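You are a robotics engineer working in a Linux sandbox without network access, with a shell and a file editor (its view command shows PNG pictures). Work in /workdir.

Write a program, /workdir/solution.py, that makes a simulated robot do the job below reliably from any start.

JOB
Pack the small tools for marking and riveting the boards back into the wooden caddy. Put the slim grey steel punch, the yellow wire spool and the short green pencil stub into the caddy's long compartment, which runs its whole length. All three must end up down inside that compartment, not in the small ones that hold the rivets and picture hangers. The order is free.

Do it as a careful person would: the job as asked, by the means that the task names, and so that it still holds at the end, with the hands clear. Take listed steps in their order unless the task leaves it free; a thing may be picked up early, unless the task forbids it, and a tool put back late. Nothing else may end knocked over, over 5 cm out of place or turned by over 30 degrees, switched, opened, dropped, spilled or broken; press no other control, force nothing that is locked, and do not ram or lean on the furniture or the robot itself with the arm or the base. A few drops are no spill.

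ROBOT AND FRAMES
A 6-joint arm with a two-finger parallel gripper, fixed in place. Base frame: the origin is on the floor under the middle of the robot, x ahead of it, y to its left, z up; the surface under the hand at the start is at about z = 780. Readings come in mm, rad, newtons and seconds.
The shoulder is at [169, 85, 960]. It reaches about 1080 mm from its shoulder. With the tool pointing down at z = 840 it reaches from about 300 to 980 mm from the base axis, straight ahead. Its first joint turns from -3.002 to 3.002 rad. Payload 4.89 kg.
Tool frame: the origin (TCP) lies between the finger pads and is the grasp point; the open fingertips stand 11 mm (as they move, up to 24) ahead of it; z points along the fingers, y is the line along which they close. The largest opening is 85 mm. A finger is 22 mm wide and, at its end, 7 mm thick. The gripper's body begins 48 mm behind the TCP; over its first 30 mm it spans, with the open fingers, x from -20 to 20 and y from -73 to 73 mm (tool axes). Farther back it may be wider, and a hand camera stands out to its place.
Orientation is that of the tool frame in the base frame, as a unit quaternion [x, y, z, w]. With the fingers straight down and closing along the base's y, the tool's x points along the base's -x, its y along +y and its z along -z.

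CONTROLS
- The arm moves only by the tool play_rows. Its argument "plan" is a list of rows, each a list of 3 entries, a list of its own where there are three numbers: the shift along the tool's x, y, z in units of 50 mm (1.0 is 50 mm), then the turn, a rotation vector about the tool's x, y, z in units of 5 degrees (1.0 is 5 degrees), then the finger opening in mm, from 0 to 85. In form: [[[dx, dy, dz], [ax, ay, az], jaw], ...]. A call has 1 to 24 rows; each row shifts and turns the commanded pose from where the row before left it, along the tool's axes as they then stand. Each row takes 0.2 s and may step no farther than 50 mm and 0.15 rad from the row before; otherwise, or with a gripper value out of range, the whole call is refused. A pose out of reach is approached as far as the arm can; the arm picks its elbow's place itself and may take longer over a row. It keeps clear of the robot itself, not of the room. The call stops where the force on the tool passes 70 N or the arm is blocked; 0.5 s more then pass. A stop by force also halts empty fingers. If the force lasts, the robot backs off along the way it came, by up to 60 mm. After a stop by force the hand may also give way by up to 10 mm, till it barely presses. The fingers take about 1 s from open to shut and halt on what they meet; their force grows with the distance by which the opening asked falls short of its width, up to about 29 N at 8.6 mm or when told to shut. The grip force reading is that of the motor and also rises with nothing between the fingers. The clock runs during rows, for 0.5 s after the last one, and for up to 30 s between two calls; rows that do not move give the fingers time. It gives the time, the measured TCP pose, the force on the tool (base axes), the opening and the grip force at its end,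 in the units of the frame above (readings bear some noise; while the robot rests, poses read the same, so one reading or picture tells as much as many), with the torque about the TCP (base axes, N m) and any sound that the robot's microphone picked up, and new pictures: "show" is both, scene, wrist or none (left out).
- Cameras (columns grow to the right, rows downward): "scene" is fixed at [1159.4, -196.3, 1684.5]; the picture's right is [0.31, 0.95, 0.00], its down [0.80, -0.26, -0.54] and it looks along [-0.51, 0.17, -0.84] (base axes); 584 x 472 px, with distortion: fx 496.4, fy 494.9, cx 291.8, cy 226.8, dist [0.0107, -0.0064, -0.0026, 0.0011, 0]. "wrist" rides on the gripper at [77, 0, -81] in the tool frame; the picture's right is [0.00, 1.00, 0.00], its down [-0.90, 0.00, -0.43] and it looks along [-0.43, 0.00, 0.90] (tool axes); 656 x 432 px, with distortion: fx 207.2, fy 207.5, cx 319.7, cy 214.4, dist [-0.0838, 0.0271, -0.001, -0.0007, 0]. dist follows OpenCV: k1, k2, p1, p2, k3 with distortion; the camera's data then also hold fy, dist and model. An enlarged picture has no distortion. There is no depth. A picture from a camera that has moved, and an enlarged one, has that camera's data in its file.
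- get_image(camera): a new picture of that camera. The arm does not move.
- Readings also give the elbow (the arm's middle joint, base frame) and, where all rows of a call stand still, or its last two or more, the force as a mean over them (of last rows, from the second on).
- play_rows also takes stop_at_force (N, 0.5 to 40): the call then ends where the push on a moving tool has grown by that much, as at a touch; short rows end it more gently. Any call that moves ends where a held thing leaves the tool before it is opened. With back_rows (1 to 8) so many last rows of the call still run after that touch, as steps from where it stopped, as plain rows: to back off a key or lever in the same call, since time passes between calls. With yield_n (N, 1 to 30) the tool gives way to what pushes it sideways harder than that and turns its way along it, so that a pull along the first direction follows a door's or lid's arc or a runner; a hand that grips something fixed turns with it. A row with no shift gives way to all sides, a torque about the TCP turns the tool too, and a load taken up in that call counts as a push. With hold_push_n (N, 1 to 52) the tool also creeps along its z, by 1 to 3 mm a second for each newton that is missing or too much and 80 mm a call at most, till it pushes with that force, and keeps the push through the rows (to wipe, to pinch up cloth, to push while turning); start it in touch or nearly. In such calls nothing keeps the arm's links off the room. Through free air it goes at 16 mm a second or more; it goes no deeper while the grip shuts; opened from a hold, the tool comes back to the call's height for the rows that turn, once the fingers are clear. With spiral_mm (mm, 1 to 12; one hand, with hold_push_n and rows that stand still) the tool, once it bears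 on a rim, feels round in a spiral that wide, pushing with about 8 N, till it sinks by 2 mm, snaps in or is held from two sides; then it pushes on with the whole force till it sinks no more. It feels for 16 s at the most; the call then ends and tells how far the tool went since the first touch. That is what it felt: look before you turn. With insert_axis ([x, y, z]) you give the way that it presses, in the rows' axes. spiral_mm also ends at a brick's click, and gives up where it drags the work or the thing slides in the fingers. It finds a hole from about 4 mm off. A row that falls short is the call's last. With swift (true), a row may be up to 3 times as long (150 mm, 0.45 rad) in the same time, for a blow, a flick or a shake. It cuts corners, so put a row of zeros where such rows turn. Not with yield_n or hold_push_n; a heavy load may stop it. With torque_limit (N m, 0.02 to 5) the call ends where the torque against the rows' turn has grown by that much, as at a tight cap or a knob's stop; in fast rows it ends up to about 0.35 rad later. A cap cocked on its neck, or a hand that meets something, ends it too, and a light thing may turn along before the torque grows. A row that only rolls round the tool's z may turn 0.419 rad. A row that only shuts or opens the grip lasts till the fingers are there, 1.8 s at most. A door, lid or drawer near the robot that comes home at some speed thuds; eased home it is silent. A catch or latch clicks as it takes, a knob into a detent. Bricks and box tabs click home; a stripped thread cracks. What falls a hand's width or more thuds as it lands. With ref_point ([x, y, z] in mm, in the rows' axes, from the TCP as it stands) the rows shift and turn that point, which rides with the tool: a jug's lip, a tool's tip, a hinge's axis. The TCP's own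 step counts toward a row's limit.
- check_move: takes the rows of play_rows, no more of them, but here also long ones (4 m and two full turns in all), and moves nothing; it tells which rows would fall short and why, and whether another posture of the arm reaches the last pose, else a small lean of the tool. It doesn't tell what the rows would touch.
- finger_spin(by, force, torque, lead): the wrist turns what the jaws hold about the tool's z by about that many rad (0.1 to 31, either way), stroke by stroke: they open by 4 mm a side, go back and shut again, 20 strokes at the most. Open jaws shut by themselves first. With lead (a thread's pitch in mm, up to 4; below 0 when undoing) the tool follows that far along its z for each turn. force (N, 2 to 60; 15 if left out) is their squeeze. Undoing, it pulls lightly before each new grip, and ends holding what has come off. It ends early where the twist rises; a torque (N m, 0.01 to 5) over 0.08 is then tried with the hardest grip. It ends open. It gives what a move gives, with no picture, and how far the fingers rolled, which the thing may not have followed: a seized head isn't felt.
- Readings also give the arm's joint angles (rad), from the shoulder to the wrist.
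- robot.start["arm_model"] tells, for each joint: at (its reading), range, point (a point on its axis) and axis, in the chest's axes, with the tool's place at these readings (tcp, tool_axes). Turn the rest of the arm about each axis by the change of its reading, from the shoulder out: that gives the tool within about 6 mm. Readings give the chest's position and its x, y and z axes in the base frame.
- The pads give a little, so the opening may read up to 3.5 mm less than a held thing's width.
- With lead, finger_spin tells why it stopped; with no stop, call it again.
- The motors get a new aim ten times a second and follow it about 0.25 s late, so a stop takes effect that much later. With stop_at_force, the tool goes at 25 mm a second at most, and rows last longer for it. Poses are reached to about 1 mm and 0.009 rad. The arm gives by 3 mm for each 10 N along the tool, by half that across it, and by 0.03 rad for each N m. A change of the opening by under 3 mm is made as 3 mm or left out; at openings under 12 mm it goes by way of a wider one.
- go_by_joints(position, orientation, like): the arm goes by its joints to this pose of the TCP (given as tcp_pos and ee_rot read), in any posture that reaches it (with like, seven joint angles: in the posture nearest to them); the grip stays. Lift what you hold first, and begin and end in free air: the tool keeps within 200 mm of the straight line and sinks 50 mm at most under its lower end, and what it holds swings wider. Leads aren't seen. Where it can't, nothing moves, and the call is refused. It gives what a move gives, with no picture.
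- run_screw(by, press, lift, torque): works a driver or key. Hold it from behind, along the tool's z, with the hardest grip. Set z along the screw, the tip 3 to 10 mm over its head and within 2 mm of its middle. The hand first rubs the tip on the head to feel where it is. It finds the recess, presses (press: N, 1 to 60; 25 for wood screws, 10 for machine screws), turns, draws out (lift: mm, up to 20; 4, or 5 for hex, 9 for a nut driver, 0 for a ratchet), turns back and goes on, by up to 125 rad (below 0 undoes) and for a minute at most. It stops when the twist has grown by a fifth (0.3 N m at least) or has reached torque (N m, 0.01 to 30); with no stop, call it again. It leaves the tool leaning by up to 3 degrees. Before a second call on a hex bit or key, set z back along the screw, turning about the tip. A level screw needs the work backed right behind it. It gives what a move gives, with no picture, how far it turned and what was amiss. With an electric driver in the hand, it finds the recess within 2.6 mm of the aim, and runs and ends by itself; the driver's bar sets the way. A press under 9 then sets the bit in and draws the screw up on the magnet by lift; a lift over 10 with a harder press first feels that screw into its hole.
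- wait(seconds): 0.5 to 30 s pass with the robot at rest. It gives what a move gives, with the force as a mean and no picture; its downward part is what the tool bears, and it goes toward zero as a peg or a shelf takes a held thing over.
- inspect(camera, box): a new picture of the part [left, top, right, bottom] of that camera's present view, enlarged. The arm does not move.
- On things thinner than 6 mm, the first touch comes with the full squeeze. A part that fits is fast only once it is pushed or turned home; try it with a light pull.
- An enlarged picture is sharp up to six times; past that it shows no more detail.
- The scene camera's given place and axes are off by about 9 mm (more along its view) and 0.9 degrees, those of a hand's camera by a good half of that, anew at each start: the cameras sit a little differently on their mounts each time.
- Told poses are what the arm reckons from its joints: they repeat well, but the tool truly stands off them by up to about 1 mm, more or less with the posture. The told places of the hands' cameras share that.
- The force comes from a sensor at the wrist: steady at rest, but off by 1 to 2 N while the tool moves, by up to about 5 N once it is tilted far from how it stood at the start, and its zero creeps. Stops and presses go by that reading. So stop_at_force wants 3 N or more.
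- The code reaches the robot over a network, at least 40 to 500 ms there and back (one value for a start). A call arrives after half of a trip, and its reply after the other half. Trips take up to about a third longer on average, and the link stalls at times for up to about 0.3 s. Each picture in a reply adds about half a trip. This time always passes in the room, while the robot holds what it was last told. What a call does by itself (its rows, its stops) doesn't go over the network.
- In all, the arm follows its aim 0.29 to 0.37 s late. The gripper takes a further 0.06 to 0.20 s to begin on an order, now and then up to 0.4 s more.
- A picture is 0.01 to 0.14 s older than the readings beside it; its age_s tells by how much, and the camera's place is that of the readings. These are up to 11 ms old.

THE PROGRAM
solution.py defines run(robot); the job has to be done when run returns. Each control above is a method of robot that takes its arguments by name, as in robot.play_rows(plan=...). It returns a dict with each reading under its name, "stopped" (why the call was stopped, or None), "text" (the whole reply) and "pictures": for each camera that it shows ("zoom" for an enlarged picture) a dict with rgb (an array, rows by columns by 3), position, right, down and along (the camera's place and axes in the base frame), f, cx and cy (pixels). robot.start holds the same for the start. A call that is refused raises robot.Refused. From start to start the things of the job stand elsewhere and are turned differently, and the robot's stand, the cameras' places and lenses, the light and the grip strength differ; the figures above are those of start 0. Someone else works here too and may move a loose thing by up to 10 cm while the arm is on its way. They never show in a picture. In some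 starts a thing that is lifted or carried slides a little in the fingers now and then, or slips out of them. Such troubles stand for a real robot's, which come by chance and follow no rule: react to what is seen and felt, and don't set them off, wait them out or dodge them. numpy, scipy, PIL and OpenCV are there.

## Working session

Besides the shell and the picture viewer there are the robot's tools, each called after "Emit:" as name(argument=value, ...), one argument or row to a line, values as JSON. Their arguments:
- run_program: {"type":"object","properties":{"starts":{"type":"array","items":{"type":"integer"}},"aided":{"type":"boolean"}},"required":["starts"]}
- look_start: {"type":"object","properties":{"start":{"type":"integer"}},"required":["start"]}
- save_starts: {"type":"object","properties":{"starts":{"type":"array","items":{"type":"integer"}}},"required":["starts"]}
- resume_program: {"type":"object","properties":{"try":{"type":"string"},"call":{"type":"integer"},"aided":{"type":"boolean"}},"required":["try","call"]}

Start 0 reads:
t: 0.0
tcp_pos: [510.6, -358.1, 1086.8]
ee_rot: [0.0, 1.0, 0.0, 0.0]
contact_force: [0.0, 0.0, 0.0]
wrist_torque: [0.0, 0.0, 0.0]
gripper_width: 85.3
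grasp_force: 0.1
joint angles: [-0.908, 0.168, 0.0, 1.531, 1.698, 1.571, -0.908]
elbow: [109.1, -52.0, 1379.0]
chest position: [-0.1, -0.1, 959.9]
chest axes: [[1.0, -0.0002, 0.0], [0.0002, 1.0, 0.0], [0.0, 0.0, 1.0]]
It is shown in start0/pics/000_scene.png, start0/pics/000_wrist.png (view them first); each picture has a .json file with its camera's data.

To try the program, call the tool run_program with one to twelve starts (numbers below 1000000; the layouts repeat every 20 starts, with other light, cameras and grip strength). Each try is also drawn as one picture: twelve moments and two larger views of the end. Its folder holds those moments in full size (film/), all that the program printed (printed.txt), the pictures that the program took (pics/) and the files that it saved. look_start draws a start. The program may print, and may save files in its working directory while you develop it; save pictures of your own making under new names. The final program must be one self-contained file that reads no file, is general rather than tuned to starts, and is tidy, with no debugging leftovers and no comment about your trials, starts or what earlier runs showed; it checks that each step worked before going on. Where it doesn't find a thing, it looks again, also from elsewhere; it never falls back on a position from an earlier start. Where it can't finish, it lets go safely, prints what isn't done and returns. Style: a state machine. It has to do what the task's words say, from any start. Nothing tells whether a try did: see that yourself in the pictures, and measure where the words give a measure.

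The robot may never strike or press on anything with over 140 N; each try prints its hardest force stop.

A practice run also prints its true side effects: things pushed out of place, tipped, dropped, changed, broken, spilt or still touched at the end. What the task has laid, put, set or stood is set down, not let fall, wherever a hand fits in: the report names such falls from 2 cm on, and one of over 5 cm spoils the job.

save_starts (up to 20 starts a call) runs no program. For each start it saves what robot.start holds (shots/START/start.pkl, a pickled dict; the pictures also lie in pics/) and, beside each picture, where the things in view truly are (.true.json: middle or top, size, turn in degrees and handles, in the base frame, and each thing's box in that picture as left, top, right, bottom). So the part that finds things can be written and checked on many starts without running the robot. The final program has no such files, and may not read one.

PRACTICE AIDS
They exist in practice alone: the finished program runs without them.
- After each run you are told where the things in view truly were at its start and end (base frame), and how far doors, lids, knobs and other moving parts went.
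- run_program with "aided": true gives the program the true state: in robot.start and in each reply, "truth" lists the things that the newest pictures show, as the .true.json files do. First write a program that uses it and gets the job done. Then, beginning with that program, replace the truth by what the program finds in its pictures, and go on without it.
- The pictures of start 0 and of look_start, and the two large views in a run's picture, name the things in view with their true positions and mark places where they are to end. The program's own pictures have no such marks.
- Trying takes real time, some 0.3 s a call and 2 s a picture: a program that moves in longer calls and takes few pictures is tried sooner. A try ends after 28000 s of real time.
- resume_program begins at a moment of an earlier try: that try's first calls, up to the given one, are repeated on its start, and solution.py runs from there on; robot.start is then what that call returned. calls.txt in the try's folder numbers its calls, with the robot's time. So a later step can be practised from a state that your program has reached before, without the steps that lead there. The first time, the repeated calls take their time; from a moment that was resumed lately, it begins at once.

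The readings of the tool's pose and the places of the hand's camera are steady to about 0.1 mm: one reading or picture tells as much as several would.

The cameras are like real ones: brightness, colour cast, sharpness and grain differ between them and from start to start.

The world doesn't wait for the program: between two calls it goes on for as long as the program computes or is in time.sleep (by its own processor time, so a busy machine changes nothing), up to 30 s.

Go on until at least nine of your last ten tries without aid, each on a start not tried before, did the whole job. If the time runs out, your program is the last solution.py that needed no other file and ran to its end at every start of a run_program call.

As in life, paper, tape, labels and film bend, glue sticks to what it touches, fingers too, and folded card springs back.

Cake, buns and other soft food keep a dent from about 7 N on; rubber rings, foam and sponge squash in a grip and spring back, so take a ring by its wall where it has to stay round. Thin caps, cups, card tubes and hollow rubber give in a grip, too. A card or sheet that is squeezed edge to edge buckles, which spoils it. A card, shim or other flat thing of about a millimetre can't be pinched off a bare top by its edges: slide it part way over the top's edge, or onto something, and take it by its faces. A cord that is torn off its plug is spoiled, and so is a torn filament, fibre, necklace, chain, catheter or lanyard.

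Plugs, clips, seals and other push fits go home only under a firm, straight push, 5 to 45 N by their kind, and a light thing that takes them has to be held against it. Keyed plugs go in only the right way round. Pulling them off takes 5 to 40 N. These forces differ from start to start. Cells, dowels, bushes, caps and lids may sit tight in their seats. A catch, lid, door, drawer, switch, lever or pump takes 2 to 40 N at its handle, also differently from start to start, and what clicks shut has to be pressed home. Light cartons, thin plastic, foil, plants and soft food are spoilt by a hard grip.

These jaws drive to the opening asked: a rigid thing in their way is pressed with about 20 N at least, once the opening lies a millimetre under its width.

```bash
cd /workdir && ls -laR . | head -50 && cat start0/pics/*.json
```

```text
.:
total 16
drwxr-xr-x  4 agent agent 4096 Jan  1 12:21 .
drwxr-xr-x 22 root  root  4096 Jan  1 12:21 ..
drwxr-xr-x  2 agent agent 4096 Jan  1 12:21 pics
drwxr-xr-x  3 agent agent 4096 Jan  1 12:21 start0

./pics:
total 8
drwxr-xr-x 2 agent agent 4096 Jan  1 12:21 .
drwxr-xr-x 4 agent agent 4096 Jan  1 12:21 ..

./start0:
total 12
drwxr-xr-x 3 agent agent 4096 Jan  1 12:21 .
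drwxr-xr-x 4 agent agent 4096 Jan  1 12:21 ..
drwxr-xr-x 2 agent agent 4096 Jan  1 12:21 pics

./start0/pics:
total 836
drwxr-xr-x 2 agent agent   4096 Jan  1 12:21 .
drwxr-xr-x 3 agent agent   4096 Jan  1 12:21 ..
-rw-r--r-- 1 agent agent    276 Jan  1  1970 000_scene.json
-rw-r--r-- 1 agent agent 448634 Jan  1  1970 000_scene.png
-rw-r--r-- 1 agent agent    275 Jan  1  1970 000_wrist.json
-rw-r--r-- 1 agent agent 389045 Jan  1  1970 000_wrist.png
{"position": [1159.4, -196.3, 1684.5], "right": [0.3086, 0.9512, 0.0], "down": [0.8008, -0.2598, -0.5396], "along": [-0.5133, 0.1665, -0.8419], "f": 496.4, "cx": 291.8, "cy": 226.8, "fy": 494.9, "dist": [0.0107, -0.0064, -0.0026, 0.0011, 0], "model": "radial", "age_s": 0.054}{"position": [433.9, -358.3, 1167.7], "right": [-0.0008, 1.0, -0.0014], "down": [0.9021, 0.0014, 0.4316], "along": [0.4316, -0.0009, -0.9021], "f": 207.2, "cx": 319.7, "cy": 214.4, "fy": 207.5, "dist": [-0.0838, 0.0271, -0.001, -0.0007, 0], "model": "radial", "age_s": 0.022}
```

View /workdir/start0/pics/000_scene.png

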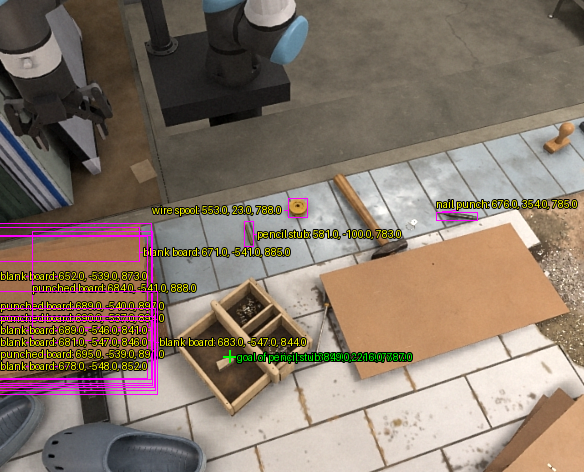

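View /workdir/start0/pics/000_wrist.png

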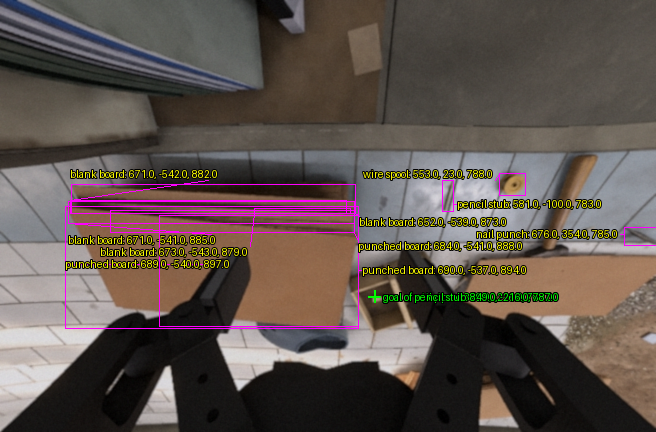

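Emit:
save_starts(
  starts=[0,1,2,3,4,5,6,7,8,9,10,11,12,13,14,15,16,17,18,19],
)

```text
shots/0: start.pkl, pics/000_scene.true.json, pics/000_wrist.true.json
shots/1: start.pkl, pics/000_scene.true.json, pics/000_wrist.true.json
shots/2: start.pkl, pics/000_scene.true.json, pics/000_wrist.true.json
shots/3: start.pkl, pics/000_scene.true.json, pics/000_wrist.true.json
shots/4: start.pkl, pics/000_scene.true.json, pics/000_wrist.true.json
shots/5: start.pkl, pics/000_scene.true.json, pics/000_wrist.true.json
shots/6: start.pkl, pics/000_scene.true.json, pics/000_wrist.true.json
shots/7: start.pkl, pics/000_scene.true.json, pics/000_wrist.true.json
shots/8: start.pkl, pics/000_scene.true.json, pics/000_wrist.true.json
shots/9: start.pkl, pics/000_scene.true.json, pics/000_wrist.true.json
shots/10: start.pkl, pics/000_scene.true.json, pics/000_wrist.true.json
shots/11: start.pkl, pics/000_scene.true.json, pics/000_wrist.true.json
shots/12: start.pkl, pics/000_scene.true.json, pics/000_wrist.true.json
shots/13: start.pkl, pics/000_scene.true.json, pics/000_wrist.true.json
shots/14: start.pkl, pics/000_scene.true.json, pics/000_wrist.true.json
shots/15: start.pkl, pics/000_scene.true.json, pics/000_wrist.true.json
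shots/16: start.pkl, pics/000_scene.true.json, pics/000_wrist.true.json
shots/17: start.pkl, pics/000_scene.true.json, pics/000_wrist.true.json
shots/18: start.pkl, pics/000_scene.true.json, pics/000_wrist.true.json
shots/19: start.pkl, pics/000_scene.true.json, pics/000_wrist.true.json
```

```bash
cd /workdir && ls -R shots | head -30; nproc; free -g; python3 -c "import cv2, scipy, numpy, sys; print(cv2.__version__, scipy.__version__, numpy.__version__, sys.version)"; pip list 2>/dev/null
```

```text
shots:
0
1
10
11
12
13
14
15
16
17
18
19
2
3
4
5
6
7
8
9

shots/0:
pics
start.pkl

shots/0/pics:
000_scene.json
000_scene.png
000_scene.true.json
2
               total        used        free      shared  buff/cache   available
Mem:               3           0           3           0           0           3
Swap:              0           0           0
4.12.0 1.16.1 2.3.5 3.13.15 (main, Aug  5 2026, 12:25:43) [GCC 15.3.0]
```

```bash
cd /workdir && cat shots/0/pics/000_scene.true.json; echo; python3 -c "
import pickle
d=pickle.load(open('shots/0/start.pkl','rb'))
for k,v in d.items():
    if k=='pictures':
        for c,p in v.items():
            print(c,{a:(b.shape if hasattr(b,'shape') else b) for a,b in p.items()})
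    else: print(k,repr(v))
"
python3 -c "
import cv2,numpy as np
for g in range(5):
    ims=[cv2.imread(f'/workdir/shots/{i}/pics/000_scene.png') for i in range(4*g,4*g+4)]
    print([i.shape for i in ims])
    ims=[cv2.resize(i,None,fx=1.5,fy=1.5,interpolation=cv2.INTER_CUBIC) for i in ims]
    cv2.imwrite(f'/tmp/m{g}.png',np.vstack([np.hstack(ims[:2]),np.hstack(ims[2:])]))
"
```

```text
{"time_s": 0.0, "things": [{"name": "nail punch", "centre": [676.0, 354.0, 785.0], "size": [90.0, 9.0, 9.0], "yaw": -117.0, "tilt": 6, "foot_top_z": [780.0, 790.0], "box": [436, 212, 477, 220]}, {"name": "caddy tool compartment", "top": [849.0, -216.0, 787.0], "size": [82.0, 148.0], "yaw": -66.0}, {"name": "wire spool", "centre": [553.0, 23.0, 788.0], "size": [41.0, 41.0, 16.0], "yaw": -115.0, "tilt": 0, "foot_top_z": [780.0, 796.0], "box": [288, 198, 307, 217]}, {"name": "pencil stub", "centre": [581.0, -100.0, 783.0], "size": [7.0, 7.0, 64.0], "yaw": -90.0, "tilt": 90, "foot_top_z": [778.0, 788.0], "box": [244, 221, 253, 246]}, {"name": "blank board", "centre": [652.0, -539.0, 873.0], "size": [450.0, 222.0, 3.0], "yaw": -94.0, "tilt": 0, "foot_top_z": [871.0, 875.0], "box": [-13, 223, 151, 327]}, {"name": "blank board", "centre": [671.0, -541.0, 885.0], "size": [450.0, 222.0, 3.0], "yaw": -93.0, "tilt": 0, "foot_top_z": [883.0, 886.0], "box": [-13, 227, 139, 261]}, {"name": "punched board", "centre": [689.0, -540.0, 897.0], "size": [450.0, 222.0, 3.0], "yaw": -97.0, "tilt": 0, "foot_top_z": [895.0, 898.0], "box": [-13, 236, 147, 378]}, {"name": "punched board", "centre": [690.0, -537.0, 894.0], "size": [450.0, 222.0, 3.0], "yaw": -96.0, "tilt": 0, "foot_top_z": [892.0, 895.0], "box": [-13, 235, 151, 379]}, {"name": "blank board", "centre": [671.0, -542.0, 882.0], "size": [450.0, 222.0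, 3.0], "yaw": -93.0, "tilt": 0, "foot_top_z": [880.0, 883.0]}, {"name": "punched board", "centre": [684.0, -541.0, 888.0], "size": [450.0, 222.0, 3.0], "yaw": -93.0, "tilt": 0, "foot_top_z": [886.0, 889.0], "box": [32, 231, 152, 340]}, {"name": "blank board", "centre": [673.0, -543.0, 879.0], "size": [450.0, 222.0, 3.0], "yaw": -92.0, "tilt": 0, "foot_top_z": [877.0, 880.0]}, {"name": "punched board", "centre": [695.0, -539.0, 891.0], "size": [450.0, 222.0, 3.0], "yaw": -95.0, "tilt": 0, "foot_top_z": [889.0, 892.0], "box": [-13, 320, 152, 383]}, {"name": "blank board", "centre": [678.0, -548.0, 852.0], "size": [450.0, 222.0, 3.0], "yaw": -91.0, "tilt": 0, "foot_top_z": [851.0, 854.0], "box": [-13, 330, 152, 385]}, {"name": "blank board", "centre": [681.0, -547.0, 846.0], "size": [450.0, 222.0, 3.0], "yaw": -92.0, "tilt": 0, "foot_top_z": [845.0, 848.0], "box": [-13, 316, 154, 387]}, {"name": "blank board", "centre": [683.0, -547.0, 844.0], "size": [450.0, 222.0, 3.0], "yaw": -91.0, "tilt": 0, "foot_top_z": [842.0, 845.0], "box": [-13, 308, 155, 390]}, {"name": "blank board", "centre": [689.0, -546.0, 841.0], "size": [450.0, 222.0, 3.0], "yaw": -91.0, "tilt": 0, "foot_top_z": [839.0, 842.0], "box": [-13, 291, 157, 394]}]}
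stopped None
text 't: 0.0\ntcp_pos: [510.6, -358.1, 1086.8]\nee_rot: [0.0, 1.0, 0.0, 0.0]\ncontact_force: [0.0, 0.0, 0.0]\nwrist_torque: [0.0, 0.0, 0.0]\ngripper_width: 85.3\ngrasp_force: 0.1\njoint angles: [-0.908, 0.168, 0.0, 1.531, 1.698, 1.571, -0.908]\nelbow: [109.1, -52.0, 1379.0]\nchest position: [-0.1, -0.1, 959.9]\nchest axes: [[1.0, -0.0002, 0.0], [0.0002, 1.0, 0.0], [0.0, 0.0, 1.0]]'
t 0.0
tcp_pos [510.6, -358.1, 1086.8]
ee_rot [0.0, 1.0, 0.0, 0.0]
contact_force [0.0, 0.0, 0.0]
wrist_torque [0.0, 0.0, 0.0]
gripper_width 85.3
grasp_force 0.1
joint angles [-0.908, 0.168, 0.0, 1.531, 1.698, 1.571, -0.908]
elbow [109.1, -52.0, 1379.0]
chest position [-0.1, -0.1, 959.9]
chest axes [[1.0, -0.0002, 0.0], [0.0002, 1.0, 0.0], [0.0, 0.0, 1.0]]
scene {'position': (3,), 'right': (3,), 'down': (3,), 'along': (3,), 'f': 496.4, 'cx': 291.8, 'cy': 226.8, 'fy': 494.9, 'dist': (5,), 'model': 'radial', 'age_s': 0.054, 'rgb': (472, 584, 3)}
wrist {'position': (3,), 'right': (3,), 'down': (3,), 'along': (3,), 'f': 207.2, 'cx': 319.7, 'cy': 214.4, 'fy': 207.5, 'dist': (5,), 'model': 'radial', 'age_s': 0.022, 'rgb': (432, 656, 3)}
arm_model {'at': [-0.9067, 0.16773, 0.0, 1.53118, 1.69873, 1.56992, -0.90775], 'range': [[-2.96706, 2.96706], [-1.65806, 1.95477], [0.0, 0.0], [0.03491, 2.86234], [-1.15192, 4.76475], [-2.96706, 2.96706], [-3.05433, 3.05433]], 'point': [[60.0, 0.0, 0.0], [168.7, 85.1, 0.0], [168.7, 85.1, 0.0], [109.2, -51.6, 419.0], [348.9, -357.7, 369.0], [448.9, -279.5, 369.0], [510.6, -358.1, 268.9]], 'axis': [[0.0, 0.0, 1.0], [0.7875, 0.6163, 0.0], [0.0, 0.0, 0.0], [0.7875, 0.6163, 0.0], [-0.7875, -0.6163, 0.0], [-0.6163, 0.7875, 0.0002], [0.0005, 0.0007, -1.0]], 'slides': [False, False, False, False, False, False, False], 'tcp': [510.6, -358.0, 126.9], 'tool_axes': [[-1.0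, -0.001, -0.0005], [-0.0011, 1.0, 0.0007], [0.0005, 0.0007, -1.0]]}
[(472, 584, 3), (472, 584, 3), (472, 584, 3), (472, 584, 3)]
[(472, 584, 3), (472, 584, 3), (472, 584, 3), (472, 584, 3)]
[(472, 584, 3), (472, 584, 3), (472, 584, 3), (472, 584, 3)]
[(472, 584, 3), (472, 584, 3), (472, 584, 3), (472, 584, 3)]
[(472, 584, 3), (472, 584, 3), (472, 584, 3), (472, 584, 3)]
```

View /tmp/m0.png

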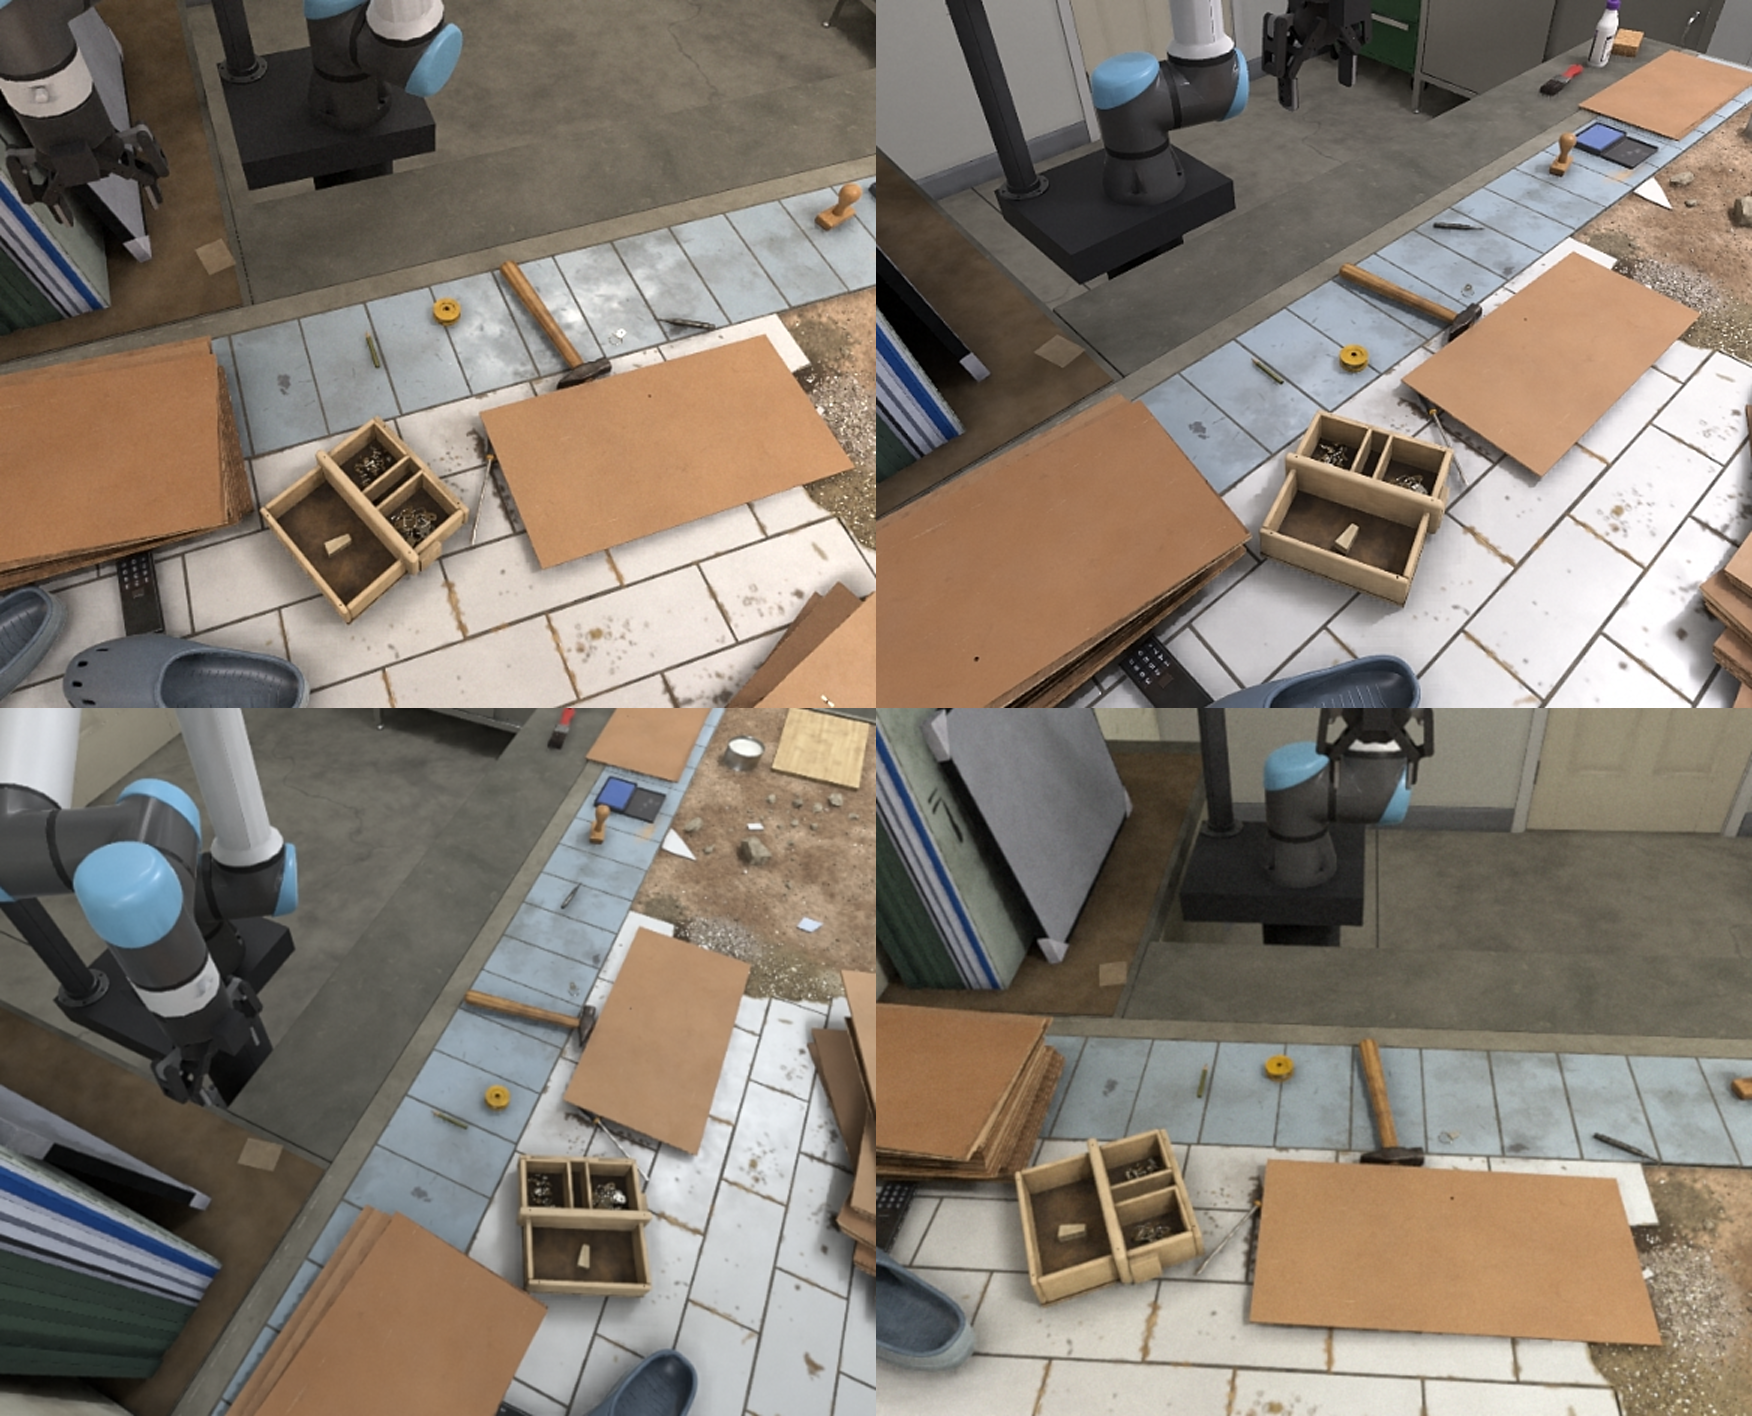

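View /tmp/m1.png

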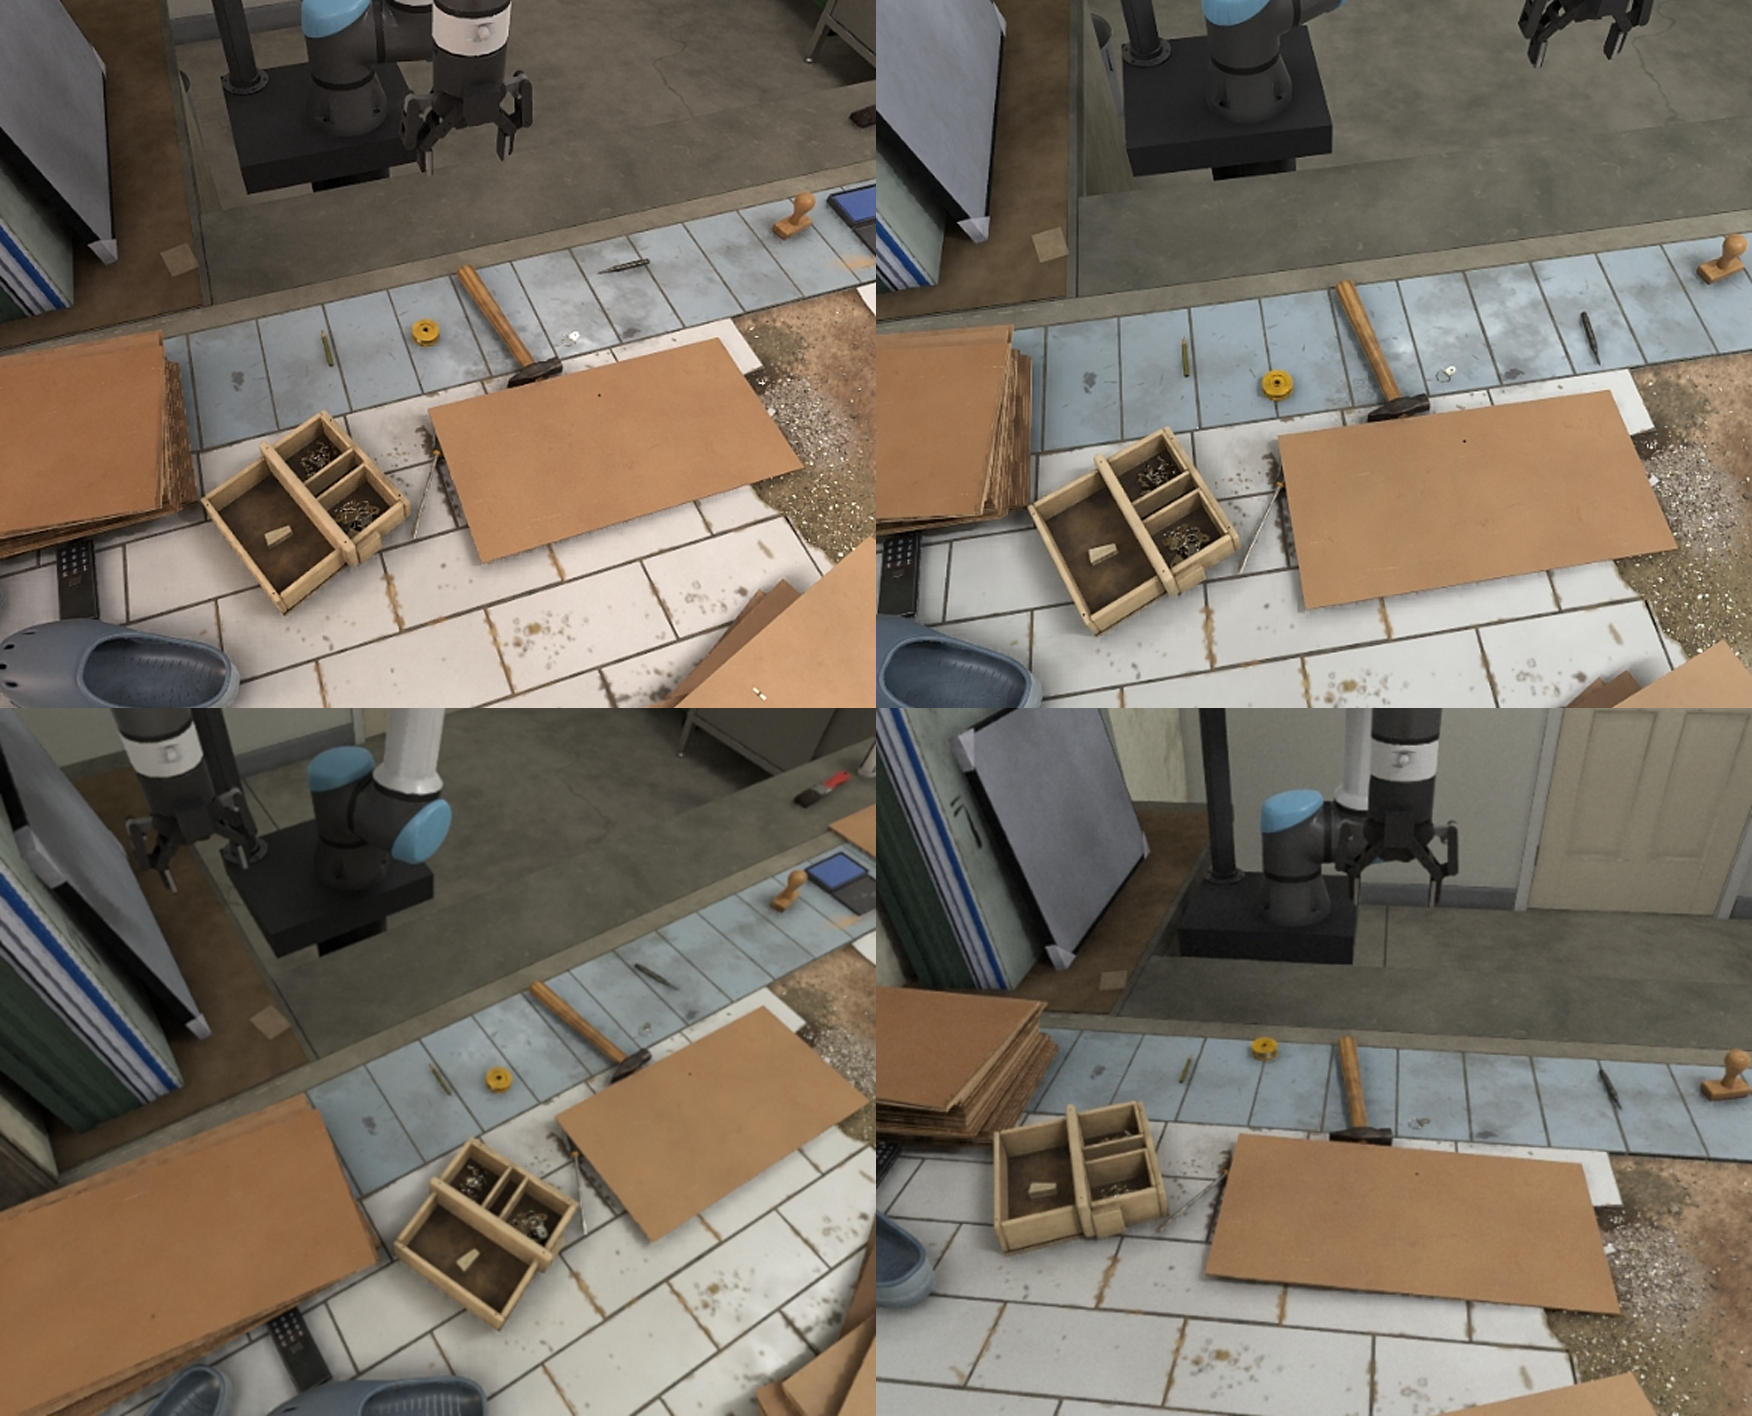

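```bash
cd /workdir && python3 -c "
import json,pickle,numpy as np
for i in range(20):
    d=pickle.load(open(f'shots/{i}/start.pkl','rb'))
    T={}
    for c in ('wrist','scene'):
        for t in json.load(open(f'shots/{i}/pics/000_{c}.true.json'))['things']:
            T[t['name']]=t
    s=d['pictures']['scene']
    print(i,'tcp',d['tcp_pos'],d['ee_rot'],'cam',s['position'].round(),s['f'],'sh',d['arm_model']['point'][0],d['chest position'])
    for n,t in T.items():
        if 'blank' in n: continue
        print('    ',n[:12],t.get('centre',t.get('top')),t['size'],t['yaw'],t.get('tilt'),t.get('foot_top_z'))
"
```

```text
0 tcp [510.6, -358.1, 1086.8] [0.0, 1.0, 0.0, 0.0] cam [1159. -196. 1684.] 496.4 sh [60.0, 0.0, 0.0] [-0.1, -0.1, 959.9]
     nail punch [676.0, 354.0, 785.0] [90.0, 9.0, 9.0] -117.0 6 [780.0, 790.0]
     caddy tool c [849.0, -216.0, 787.0] [82.0, 148.0] -66.0 None None
     wire spool [553.0, 23.0, 788.0] [41.0, 41.0, 16.0] -115.0 0 [780.0, 796.0]
     pencil stub [581.0, -100.0, 783.0] [7.0, 7.0, 64.0] -90.0 90 [778.0, 788.0]
     punched boar [695.0, -539.0, 891.0] [450.0, 222.0, 3.0] -95.0 0 [889.0, 892.0]
1 tcp [562.5, -29.9, 1152.5] [0.0, 1.0, 0.0, 0.0] cam [1140. -581. 1496.] 471.4 sh [60.0, 0.0, 0.0] [0.0, 0.1, 960.0]
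     nail punch [549.0, 330.0, 785.0] [90.0, 9.0, 9.0] 38.0 6 [780.0, 790.0]
     caddy tool c [849.0, -266.0, 787.0] [82.0, 148.0] -66.0 None None
     wire spool [652.0, -47.0, 788.0] [41.0, 41.0, 16.0] 178.0 0 [780.0, 796.0]
     pencil stub [581.0, -150.0, 783.0] [7.0, 7.0, 64.0] -90.0 90 [778.0, 788.0]
     hammer [613.0, 105.0, 792.0] [234.0, 84.0, 24.0] -171.0 2 [778.0, 805.0]
     screwdriver [819.0, -60.0, 789.0] [188.0, 17.0, 17.0] -31.0 1 [779.0, 799.0]
2 tcp [423.2, -288.1, 1071.9] [0.0, 1.0, 0.001, -0.001] cam [ 827. -518. 1706.] 417.6 sh [60.0, 0.0, 0.0] [0.0, -0.2, 959.9]
     nail punch [627.0, 483.0, 785.0] [90.0, 9.0, 9.0] 84.0 6 [780.0, 790.0]
     caddy tool c [899.0, -216.0, 787.0] [82.0, 148.0] -66.0 None None
     wire spool [685.0, -30.0, 788.0] [41.0, 41.0, 16.0] 3.0 0 [780.0, 796.0]
     pencil stub [631.0, -100.0, 783.0] [7.0, 7.0, 64.0] -90.0 90 [778.0, 788.0]
     framed panel [88.0, -437.0, 985.0] [18.0, 560.0, 410.0] -90.0 12 [783.0, 1188.0]
     foam board [64.0, -526.0, 1036.0] [10.0, 760.0, 508.0] -90.0 5 [783.0, 1290.0]
3 tcp [430.9, 128.6, 1153.8] [0.0, 1.0, 0.0, 0.0] cam [1421.  119. 1615.] 526.4 sh [60.0, 0.0, 0.0] [-0.0, 0.2, 960.1]
     nail punch [728.0, 485.0, 785.0] [90.0, 9.0, 9.0] 62.0 6 [780.0, 790.0]
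     caddy tool c [899.0, -216.0, 787.0] [82.0, 148.0] -66.0 None None
     wire spool [605.0, 10.0, 788.0] [41.0, 41.0, 16.0] -159.0 0 [780.0, 796.0]
     pencil stub [631.0, -100.0, 783.0] [7.0, 7.0, 64.0] -90.0 90 [778.0, 788.0]
4 tcp [591.3, 48.8, 1097.7] [0.0, 1.0, 0.0, 0.001] cam [1238. -176. 1672.] 491.1 sh [60.0, 0.0, 0.0] [0.1, 0.0, 960.1]
     nail punch [561.0, 335.0, 785.0] [90.0, 9.0, 9.0] -90.0 6 [780.0, 790.0]
     caddy tool c [849.0, -266.0, 787.0] [82.0, 148.0] -66.0 None None
     wire spool [599.0, -4.0, 788.0] [41.0, 41.0, 16.0] -112.0 0 [780.0, 796.0]
     pencil stub [581.0, -150.0, 783.0] [7.0, 7.0, 64.0] -90.0 90 [778.0, 788.0]
     hammer [613.0, 105.0, 792.0] [234.0, 84.0, 24.0] -171.0 2 [778.0, 805.0]
     picture hang [850.0, -147.0, 793.0] [11.0, 18.0, 3.0] 147.0 18 [789.0, 797.0]
     screwdriver [819.0, -60.0, 789.0] [188.0, 17.0, 17.0] -31.0 1 [779.0, 799.0]
     work board [842.0, 185.0, 789.0] [450.0, 222.0, 3.0] -89.0 2 [777.0, 801.0]Traceback (most recent call last):
  File "<string>", line 13, in <module>
    print('    ',n[:12],t.get('centre',t.get('top')),t['size'],t['yaw'],t.get('tilt'),t.get('foot_top_z'))
                                                     ~^^^^^^^^
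KeyError: 'size'
```

```bash
cd /workdir && python3 -c "
import json,pickle,numpy as np
other={}
for i in range(20):
    d=pickle.load(open(f'shots/{i}/start.pkl','rb'))
    T={}
    for c in ('wrist','scene'):
        for t in json.load(open(f'shots/{i}/pics/000_{c}.true.json'))['things']:
            T[t['name']]=t
    s=d['pictures']['scene']
    print(i,'tcp',d['tcp_pos'],'cam',s['position'].round(),s['f'],d['pictures']['wrist']['f'],d['pictures']['wrist']['rgb'].shape)
    o=''
    for n,t in T.items():
        if n in ('nail punch','caddy tool compartment','wire spool','pencil stub'):
            o+=f' | {n[:6]} {[int(x) for x in t.get(\"centre\",t.get(\"top\"))]} {t[\"yaw\"]}'
        else: other.setdefault(n,(i,t))
    print('   ',o)
for n,(i,t) in other.items(): print(i,t)
"
```

```text
0 tcp [510.6, -358.1, 1086.8] cam [1159. -196. 1684.] 496.4 207.2 (432, 656, 3)
     | nail p [676, 354, 785] -117.0 | caddy  [849, -216, 787] -66.0 | wire s [553, 23, 788] -115.0 | pencil [581, -100, 783] -90.0
1 tcp [562.5, -29.9, 1152.5] cam [1140. -581. 1496.] 471.4 207.2 (432, 656, 3)
     | nail p [549, 330, 785] 38.0 | caddy  [849, -266, 787] -66.0 | wire s [652, -47, 788] 178.0 | pencil [581, -150, 783] -90.0
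2 tcp [423.2, -288.1, 1071.9] cam [ 827. -518. 1706.] 417.6 207.2 (432, 656, 3)
     | nail p [627, 483, 785] 84.0 | caddy  [899, -216, 787] -66.0 | wire s [685, -30, 788] 3.0 | pencil [631, -100, 783] -90.0
3 tcp [430.9, 128.6, 1153.8] cam [1421.  119. 1615.] 526.4 207.2 (432, 656, 3)
     | nail p [728, 485, 785] 62.0 | caddy  [899, -216, 787] -66.0 | wire s [605, 10, 788] -159.0 | pencil [631, -100, 783] -90.0
4 tcp [591.3, 48.8, 1097.7] cam [1238. -176. 1672.] 491.1 207.2 (432, 656, 3)
     | nail p [561, 335, 785] -90.0 | caddy  [849, -266, 787] -66.0 | wire s [599, -4, 788] -112.0 | pencil [581, -150, 783] -90.0
5 tcp [442.9, 372.1, 1111.1] cam [1220.  -53. 1729.] 540.8 207.2 (432, 656, 3)
     | nail p [646, 413, 785] -6.0 | caddy  [849, -266, 787] -66.0 | wire s [651, -30, 788] 55.0 | pencil [581, -150, 783] -90.0
6 tcp [332.6, -304.7, 1102.7] cam [1074. -388. 1659.] 433.9 207.2 (432, 656, 3)
     | nail p [588, 342, 785] 17.0 | caddy  [849, -216, 787] -66.0 | wire s [632, -22, 788] -52.0 | pencil [581, -100, 783] -90.0
7 tcp [583.1, 196.2, 1081.7] cam [1457.  188. 1495.] 504.7 207.2 (432, 656, 3)
     | nail p [572, 528, 785] 7.0 | caddy  [849, -216, 787] -66.0 | wire s [526, 12, 788] 139.0 | pencil [581, -100, 783] -90.0
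8 tcp [390.9, -305.6, 1088.9] cam [ 658. -671. 1568.] 553.9 207.2 (432, 656, 3)
     | nail p [592, 282, 785] -58.0 | caddy  [849, -216, 787] -66.0 | wire s [579, -54, 788] -68.0 | pencil [581, -100, 783] -90.0
9 tcp [573.3, 19.3, 1071.3] cam [1341. -236. 1552.] 498.0 207.2 (432, 656, 3)
     | nail p [630, 339, 785] -176.0 | caddy  [899, -216, 787] -66.0 | wire s [615, -44, 788] 58.0 | pencil [631, -100, 783] -90.0
10 tcp [439.0, -210.3, 1140.2] cam [ 874. -588. 1605.] 462.3 207.2 (432, 656, 3)
     | nail p [679, 361, 785] -69.0 | caddy  [849, -216, 787] -66.0 | wire s [646, -8, 788] -105.0 | pencil [581, -100, 783] -90.0
11 tcp [442.9, 438.8, 1079.4] cam [ 560. -606. 1639.] 566.8 207.2 (432, 656, 3)
     | nail p [699, 373, 785] 99.0 | caddy  [849, -216, 787] -66.0 | wire s [560, -41, 788] -156.0 | pencil [581, -100, 783] -90.0
12 tcp [575.1, 100.9, 1085.5] cam [1062. -628. 1451.] 475.5 207.2 (432, 656, 3)
     | nail p [528, 336, 785] -68.0 | caddy  [849, -216, 787] -66.0 | wire s [619, -17, 788] -100.0 | pencil [581, -100, 783] -90.0
13 tcp [559.5, 41.8, 1140.3] cam [1322. -383. 1438.] 513.3 207.2 (432, 656, 3)
     | nail p [625, 437, 785] -47.0 | caddy  [849, -216, 787] -66.0 | wire s [551, 260, 788] -7.0 | pencil [581, -100, 783] -90.0
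14 tcp [546.0, -126.3, 1114.9] cam [1082.  817. 1922.] 653.8 207.2 (432, 656, 3)
     | nail p [664, 390, 785] -160.0 | caddy  [849, -266, 787] -66.0 | wire s [640, -102, 788] -86.0 | pencil [581, -150, 783] -90.0
15 tcp [522.4, 202.8, 1086.2] cam [1415.   20. 1476.] 632.0 207.2 (432, 656, 3)
     | nail p [572, 363, 785] 38.0 | caddy  [849, -216, 787] -66.0 | wire s [600, 20, 788] 40.0 | pencil [581, -100, 783] -90.0
16 tcp [497.9, 317.5, 1098.8] cam [1213.  235. 1756.] 553.0 207.2 (432, 656, 3)
     | nail p [684, 416, 785] 68.0 | caddy  [899, -216, 787] -66.0 | wire s [691, 22, 788] -77.0 | pencil [631, -100, 783] -90.0
17 tcp [521.6, 320.1, 1157.2] cam [1239.  455. 1448.] 561.4 207.2 (432, 656, 3)
     | nail p [572, 387, 785] -135.0 | wire s [551, -21, 788] 96.0 | pencil [581, -150, 783] -90.0
18 tcp [437.6, -361.8, 1096.6] cam [1257.  122. 1616.] 568.6 207.2 (432, 656, 3)
     | nail p [665, 338, 785] -87.0 | caddy  [849, -216, 787] -66.0 | wire s [541, -9, 788] -11.0 | pencil [581, -100, 783] -90.0
19 tcp [465.3, -180.2, 1119.8] cam [1196.  364. 1742.] 514.5 207.2 (432, 656, 3)
     | nail p [691, 485, 785] -92.0 | caddy  [849, -216, 787] -66.0 | wire s [651, 11, 788] -173.0 | pencil [581, -100, 783] -90.0
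0 {'name': 'blank board', 'centre': [689.0, -546.0, 841.0], 'size': [450.0, 222.0, 3.0], 'yaw': -91.0, 'tilt': 0, 'foot_top_z': [839.0, 842.0], 'box': [-13, 291, 157, 394]}
0 {'name': 'punched board', 'centre': [695.0, -539.0, 891.0], 'size': [450.0, 222.0, 3.0], 'yaw': -95.0, 'tilt': 0, 'foot_top_z': [889.0, 892.0], 'box': [-13, 320, 152, 383]}
1 {'name': 'hammer', 'centre': [613.0, 105.0, 792.0], 'size': [234.0, 84.0, 24.0], 'yaw': -171.0, 'tilt': 2, 'foot_top_z': [778.0, 805.0], 'handles': [[568.0, 99.0, 791.0]], 'box': [309, 175, 404, 228]}
1 {'name': 'screwdriver', 'centre': [819.0, -60.0, 789.0], 'size': [188.0, 17.0, 17.0], 'yaw': -31.0, 'tilt': 1, 'foot_top_z': [779.0, 799.0], 'handles': [[765.0, -27.0, 788.0]], 'box': [360, 262, 396, 324]}
2 {'name': 'framed panel', 'centre': [88.0, -437.0, 985.0], 'size': [18.0, 560.0, 410.0], 'yaw': -90.0, 'tilt': 12, 'foot_top_z': [783.0, 1188.0], 'box': [-13, 244, 141, 335]}
2 {'name': 'foam board', 'centre': [64.0, -526.0, 1036.0], 'size': [10.0, 760.0, 508.0], 'yaw': -90.0, 'tilt': 5, 'foot_top_z': [783.0, 1290.0], 'box': [-13, 336, 136, 394]}
4 {'name': 'picture hanger', 'centre': [850.0, -147.0, 793.0], 'size': [11.0, 18.0, 3.0], 'yaw': 147.0, 'tilt': 18, 'foot_top_z': [789.0, 797.0], 'box': [243, 336, 253, 342]}
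4 {'name': 'work board', 'centre': [842.0, 185.0, 789.0], 'size': [450.0, 222.0, 3.0], 'yaw': -89.0, 'tilt': 2, 'foot_top_z': [777.0, 801.0], 'box': [285, 225, 536, 376]}
4 {'name': 'picture hanger ring', 'centre': [856.0, -157.0, 800.0], 'moves': 'turns', 'axis': [-0.93, 0.23, -0.28], 'pivot': [854.0, -166.0, 800.0], 'now': 26.7, 'shut_open': [0.0, 100.0], 'box': [238, 338, 248, 347]}
5 {'name': 'rubber stamp', 'centre': [560.0, 640.0, 819.0], 'size': [62.0, 32.0, 78.0], 'yaw': -75.0, 'tilt': 0, 'foot_top_z': [780.0, 858.0], 'handles': [[560.0, 640.0, 841.0]], 'box': [547, 156, 582, 190]}
9 {'name': 'wooden caddy', 'centre': [880.0, -173.0, 812.0], 'size': [191.0, 187.0, 65.0], 'yaw': -66.0, 'tilt': 0, 'foot_top_z': [780.0, 845.0], 'handles': [[880.0, -171.0, 837.0]], 'box': [150, 274, 304, 422]}
```

```bash
cd /workdir && python3 -c "
import cv2,numpy as np
ims=[cv2.imread(f'/workdir/shots/{i}/pics/000_scene.png') for i in range(8,20)]
cv2.imwrite('/tmp/m.png',np.vstack([np.hstack(ims[k*3:k*3+3]) for k in range(4)]))
"
```

```text
(no output)
```

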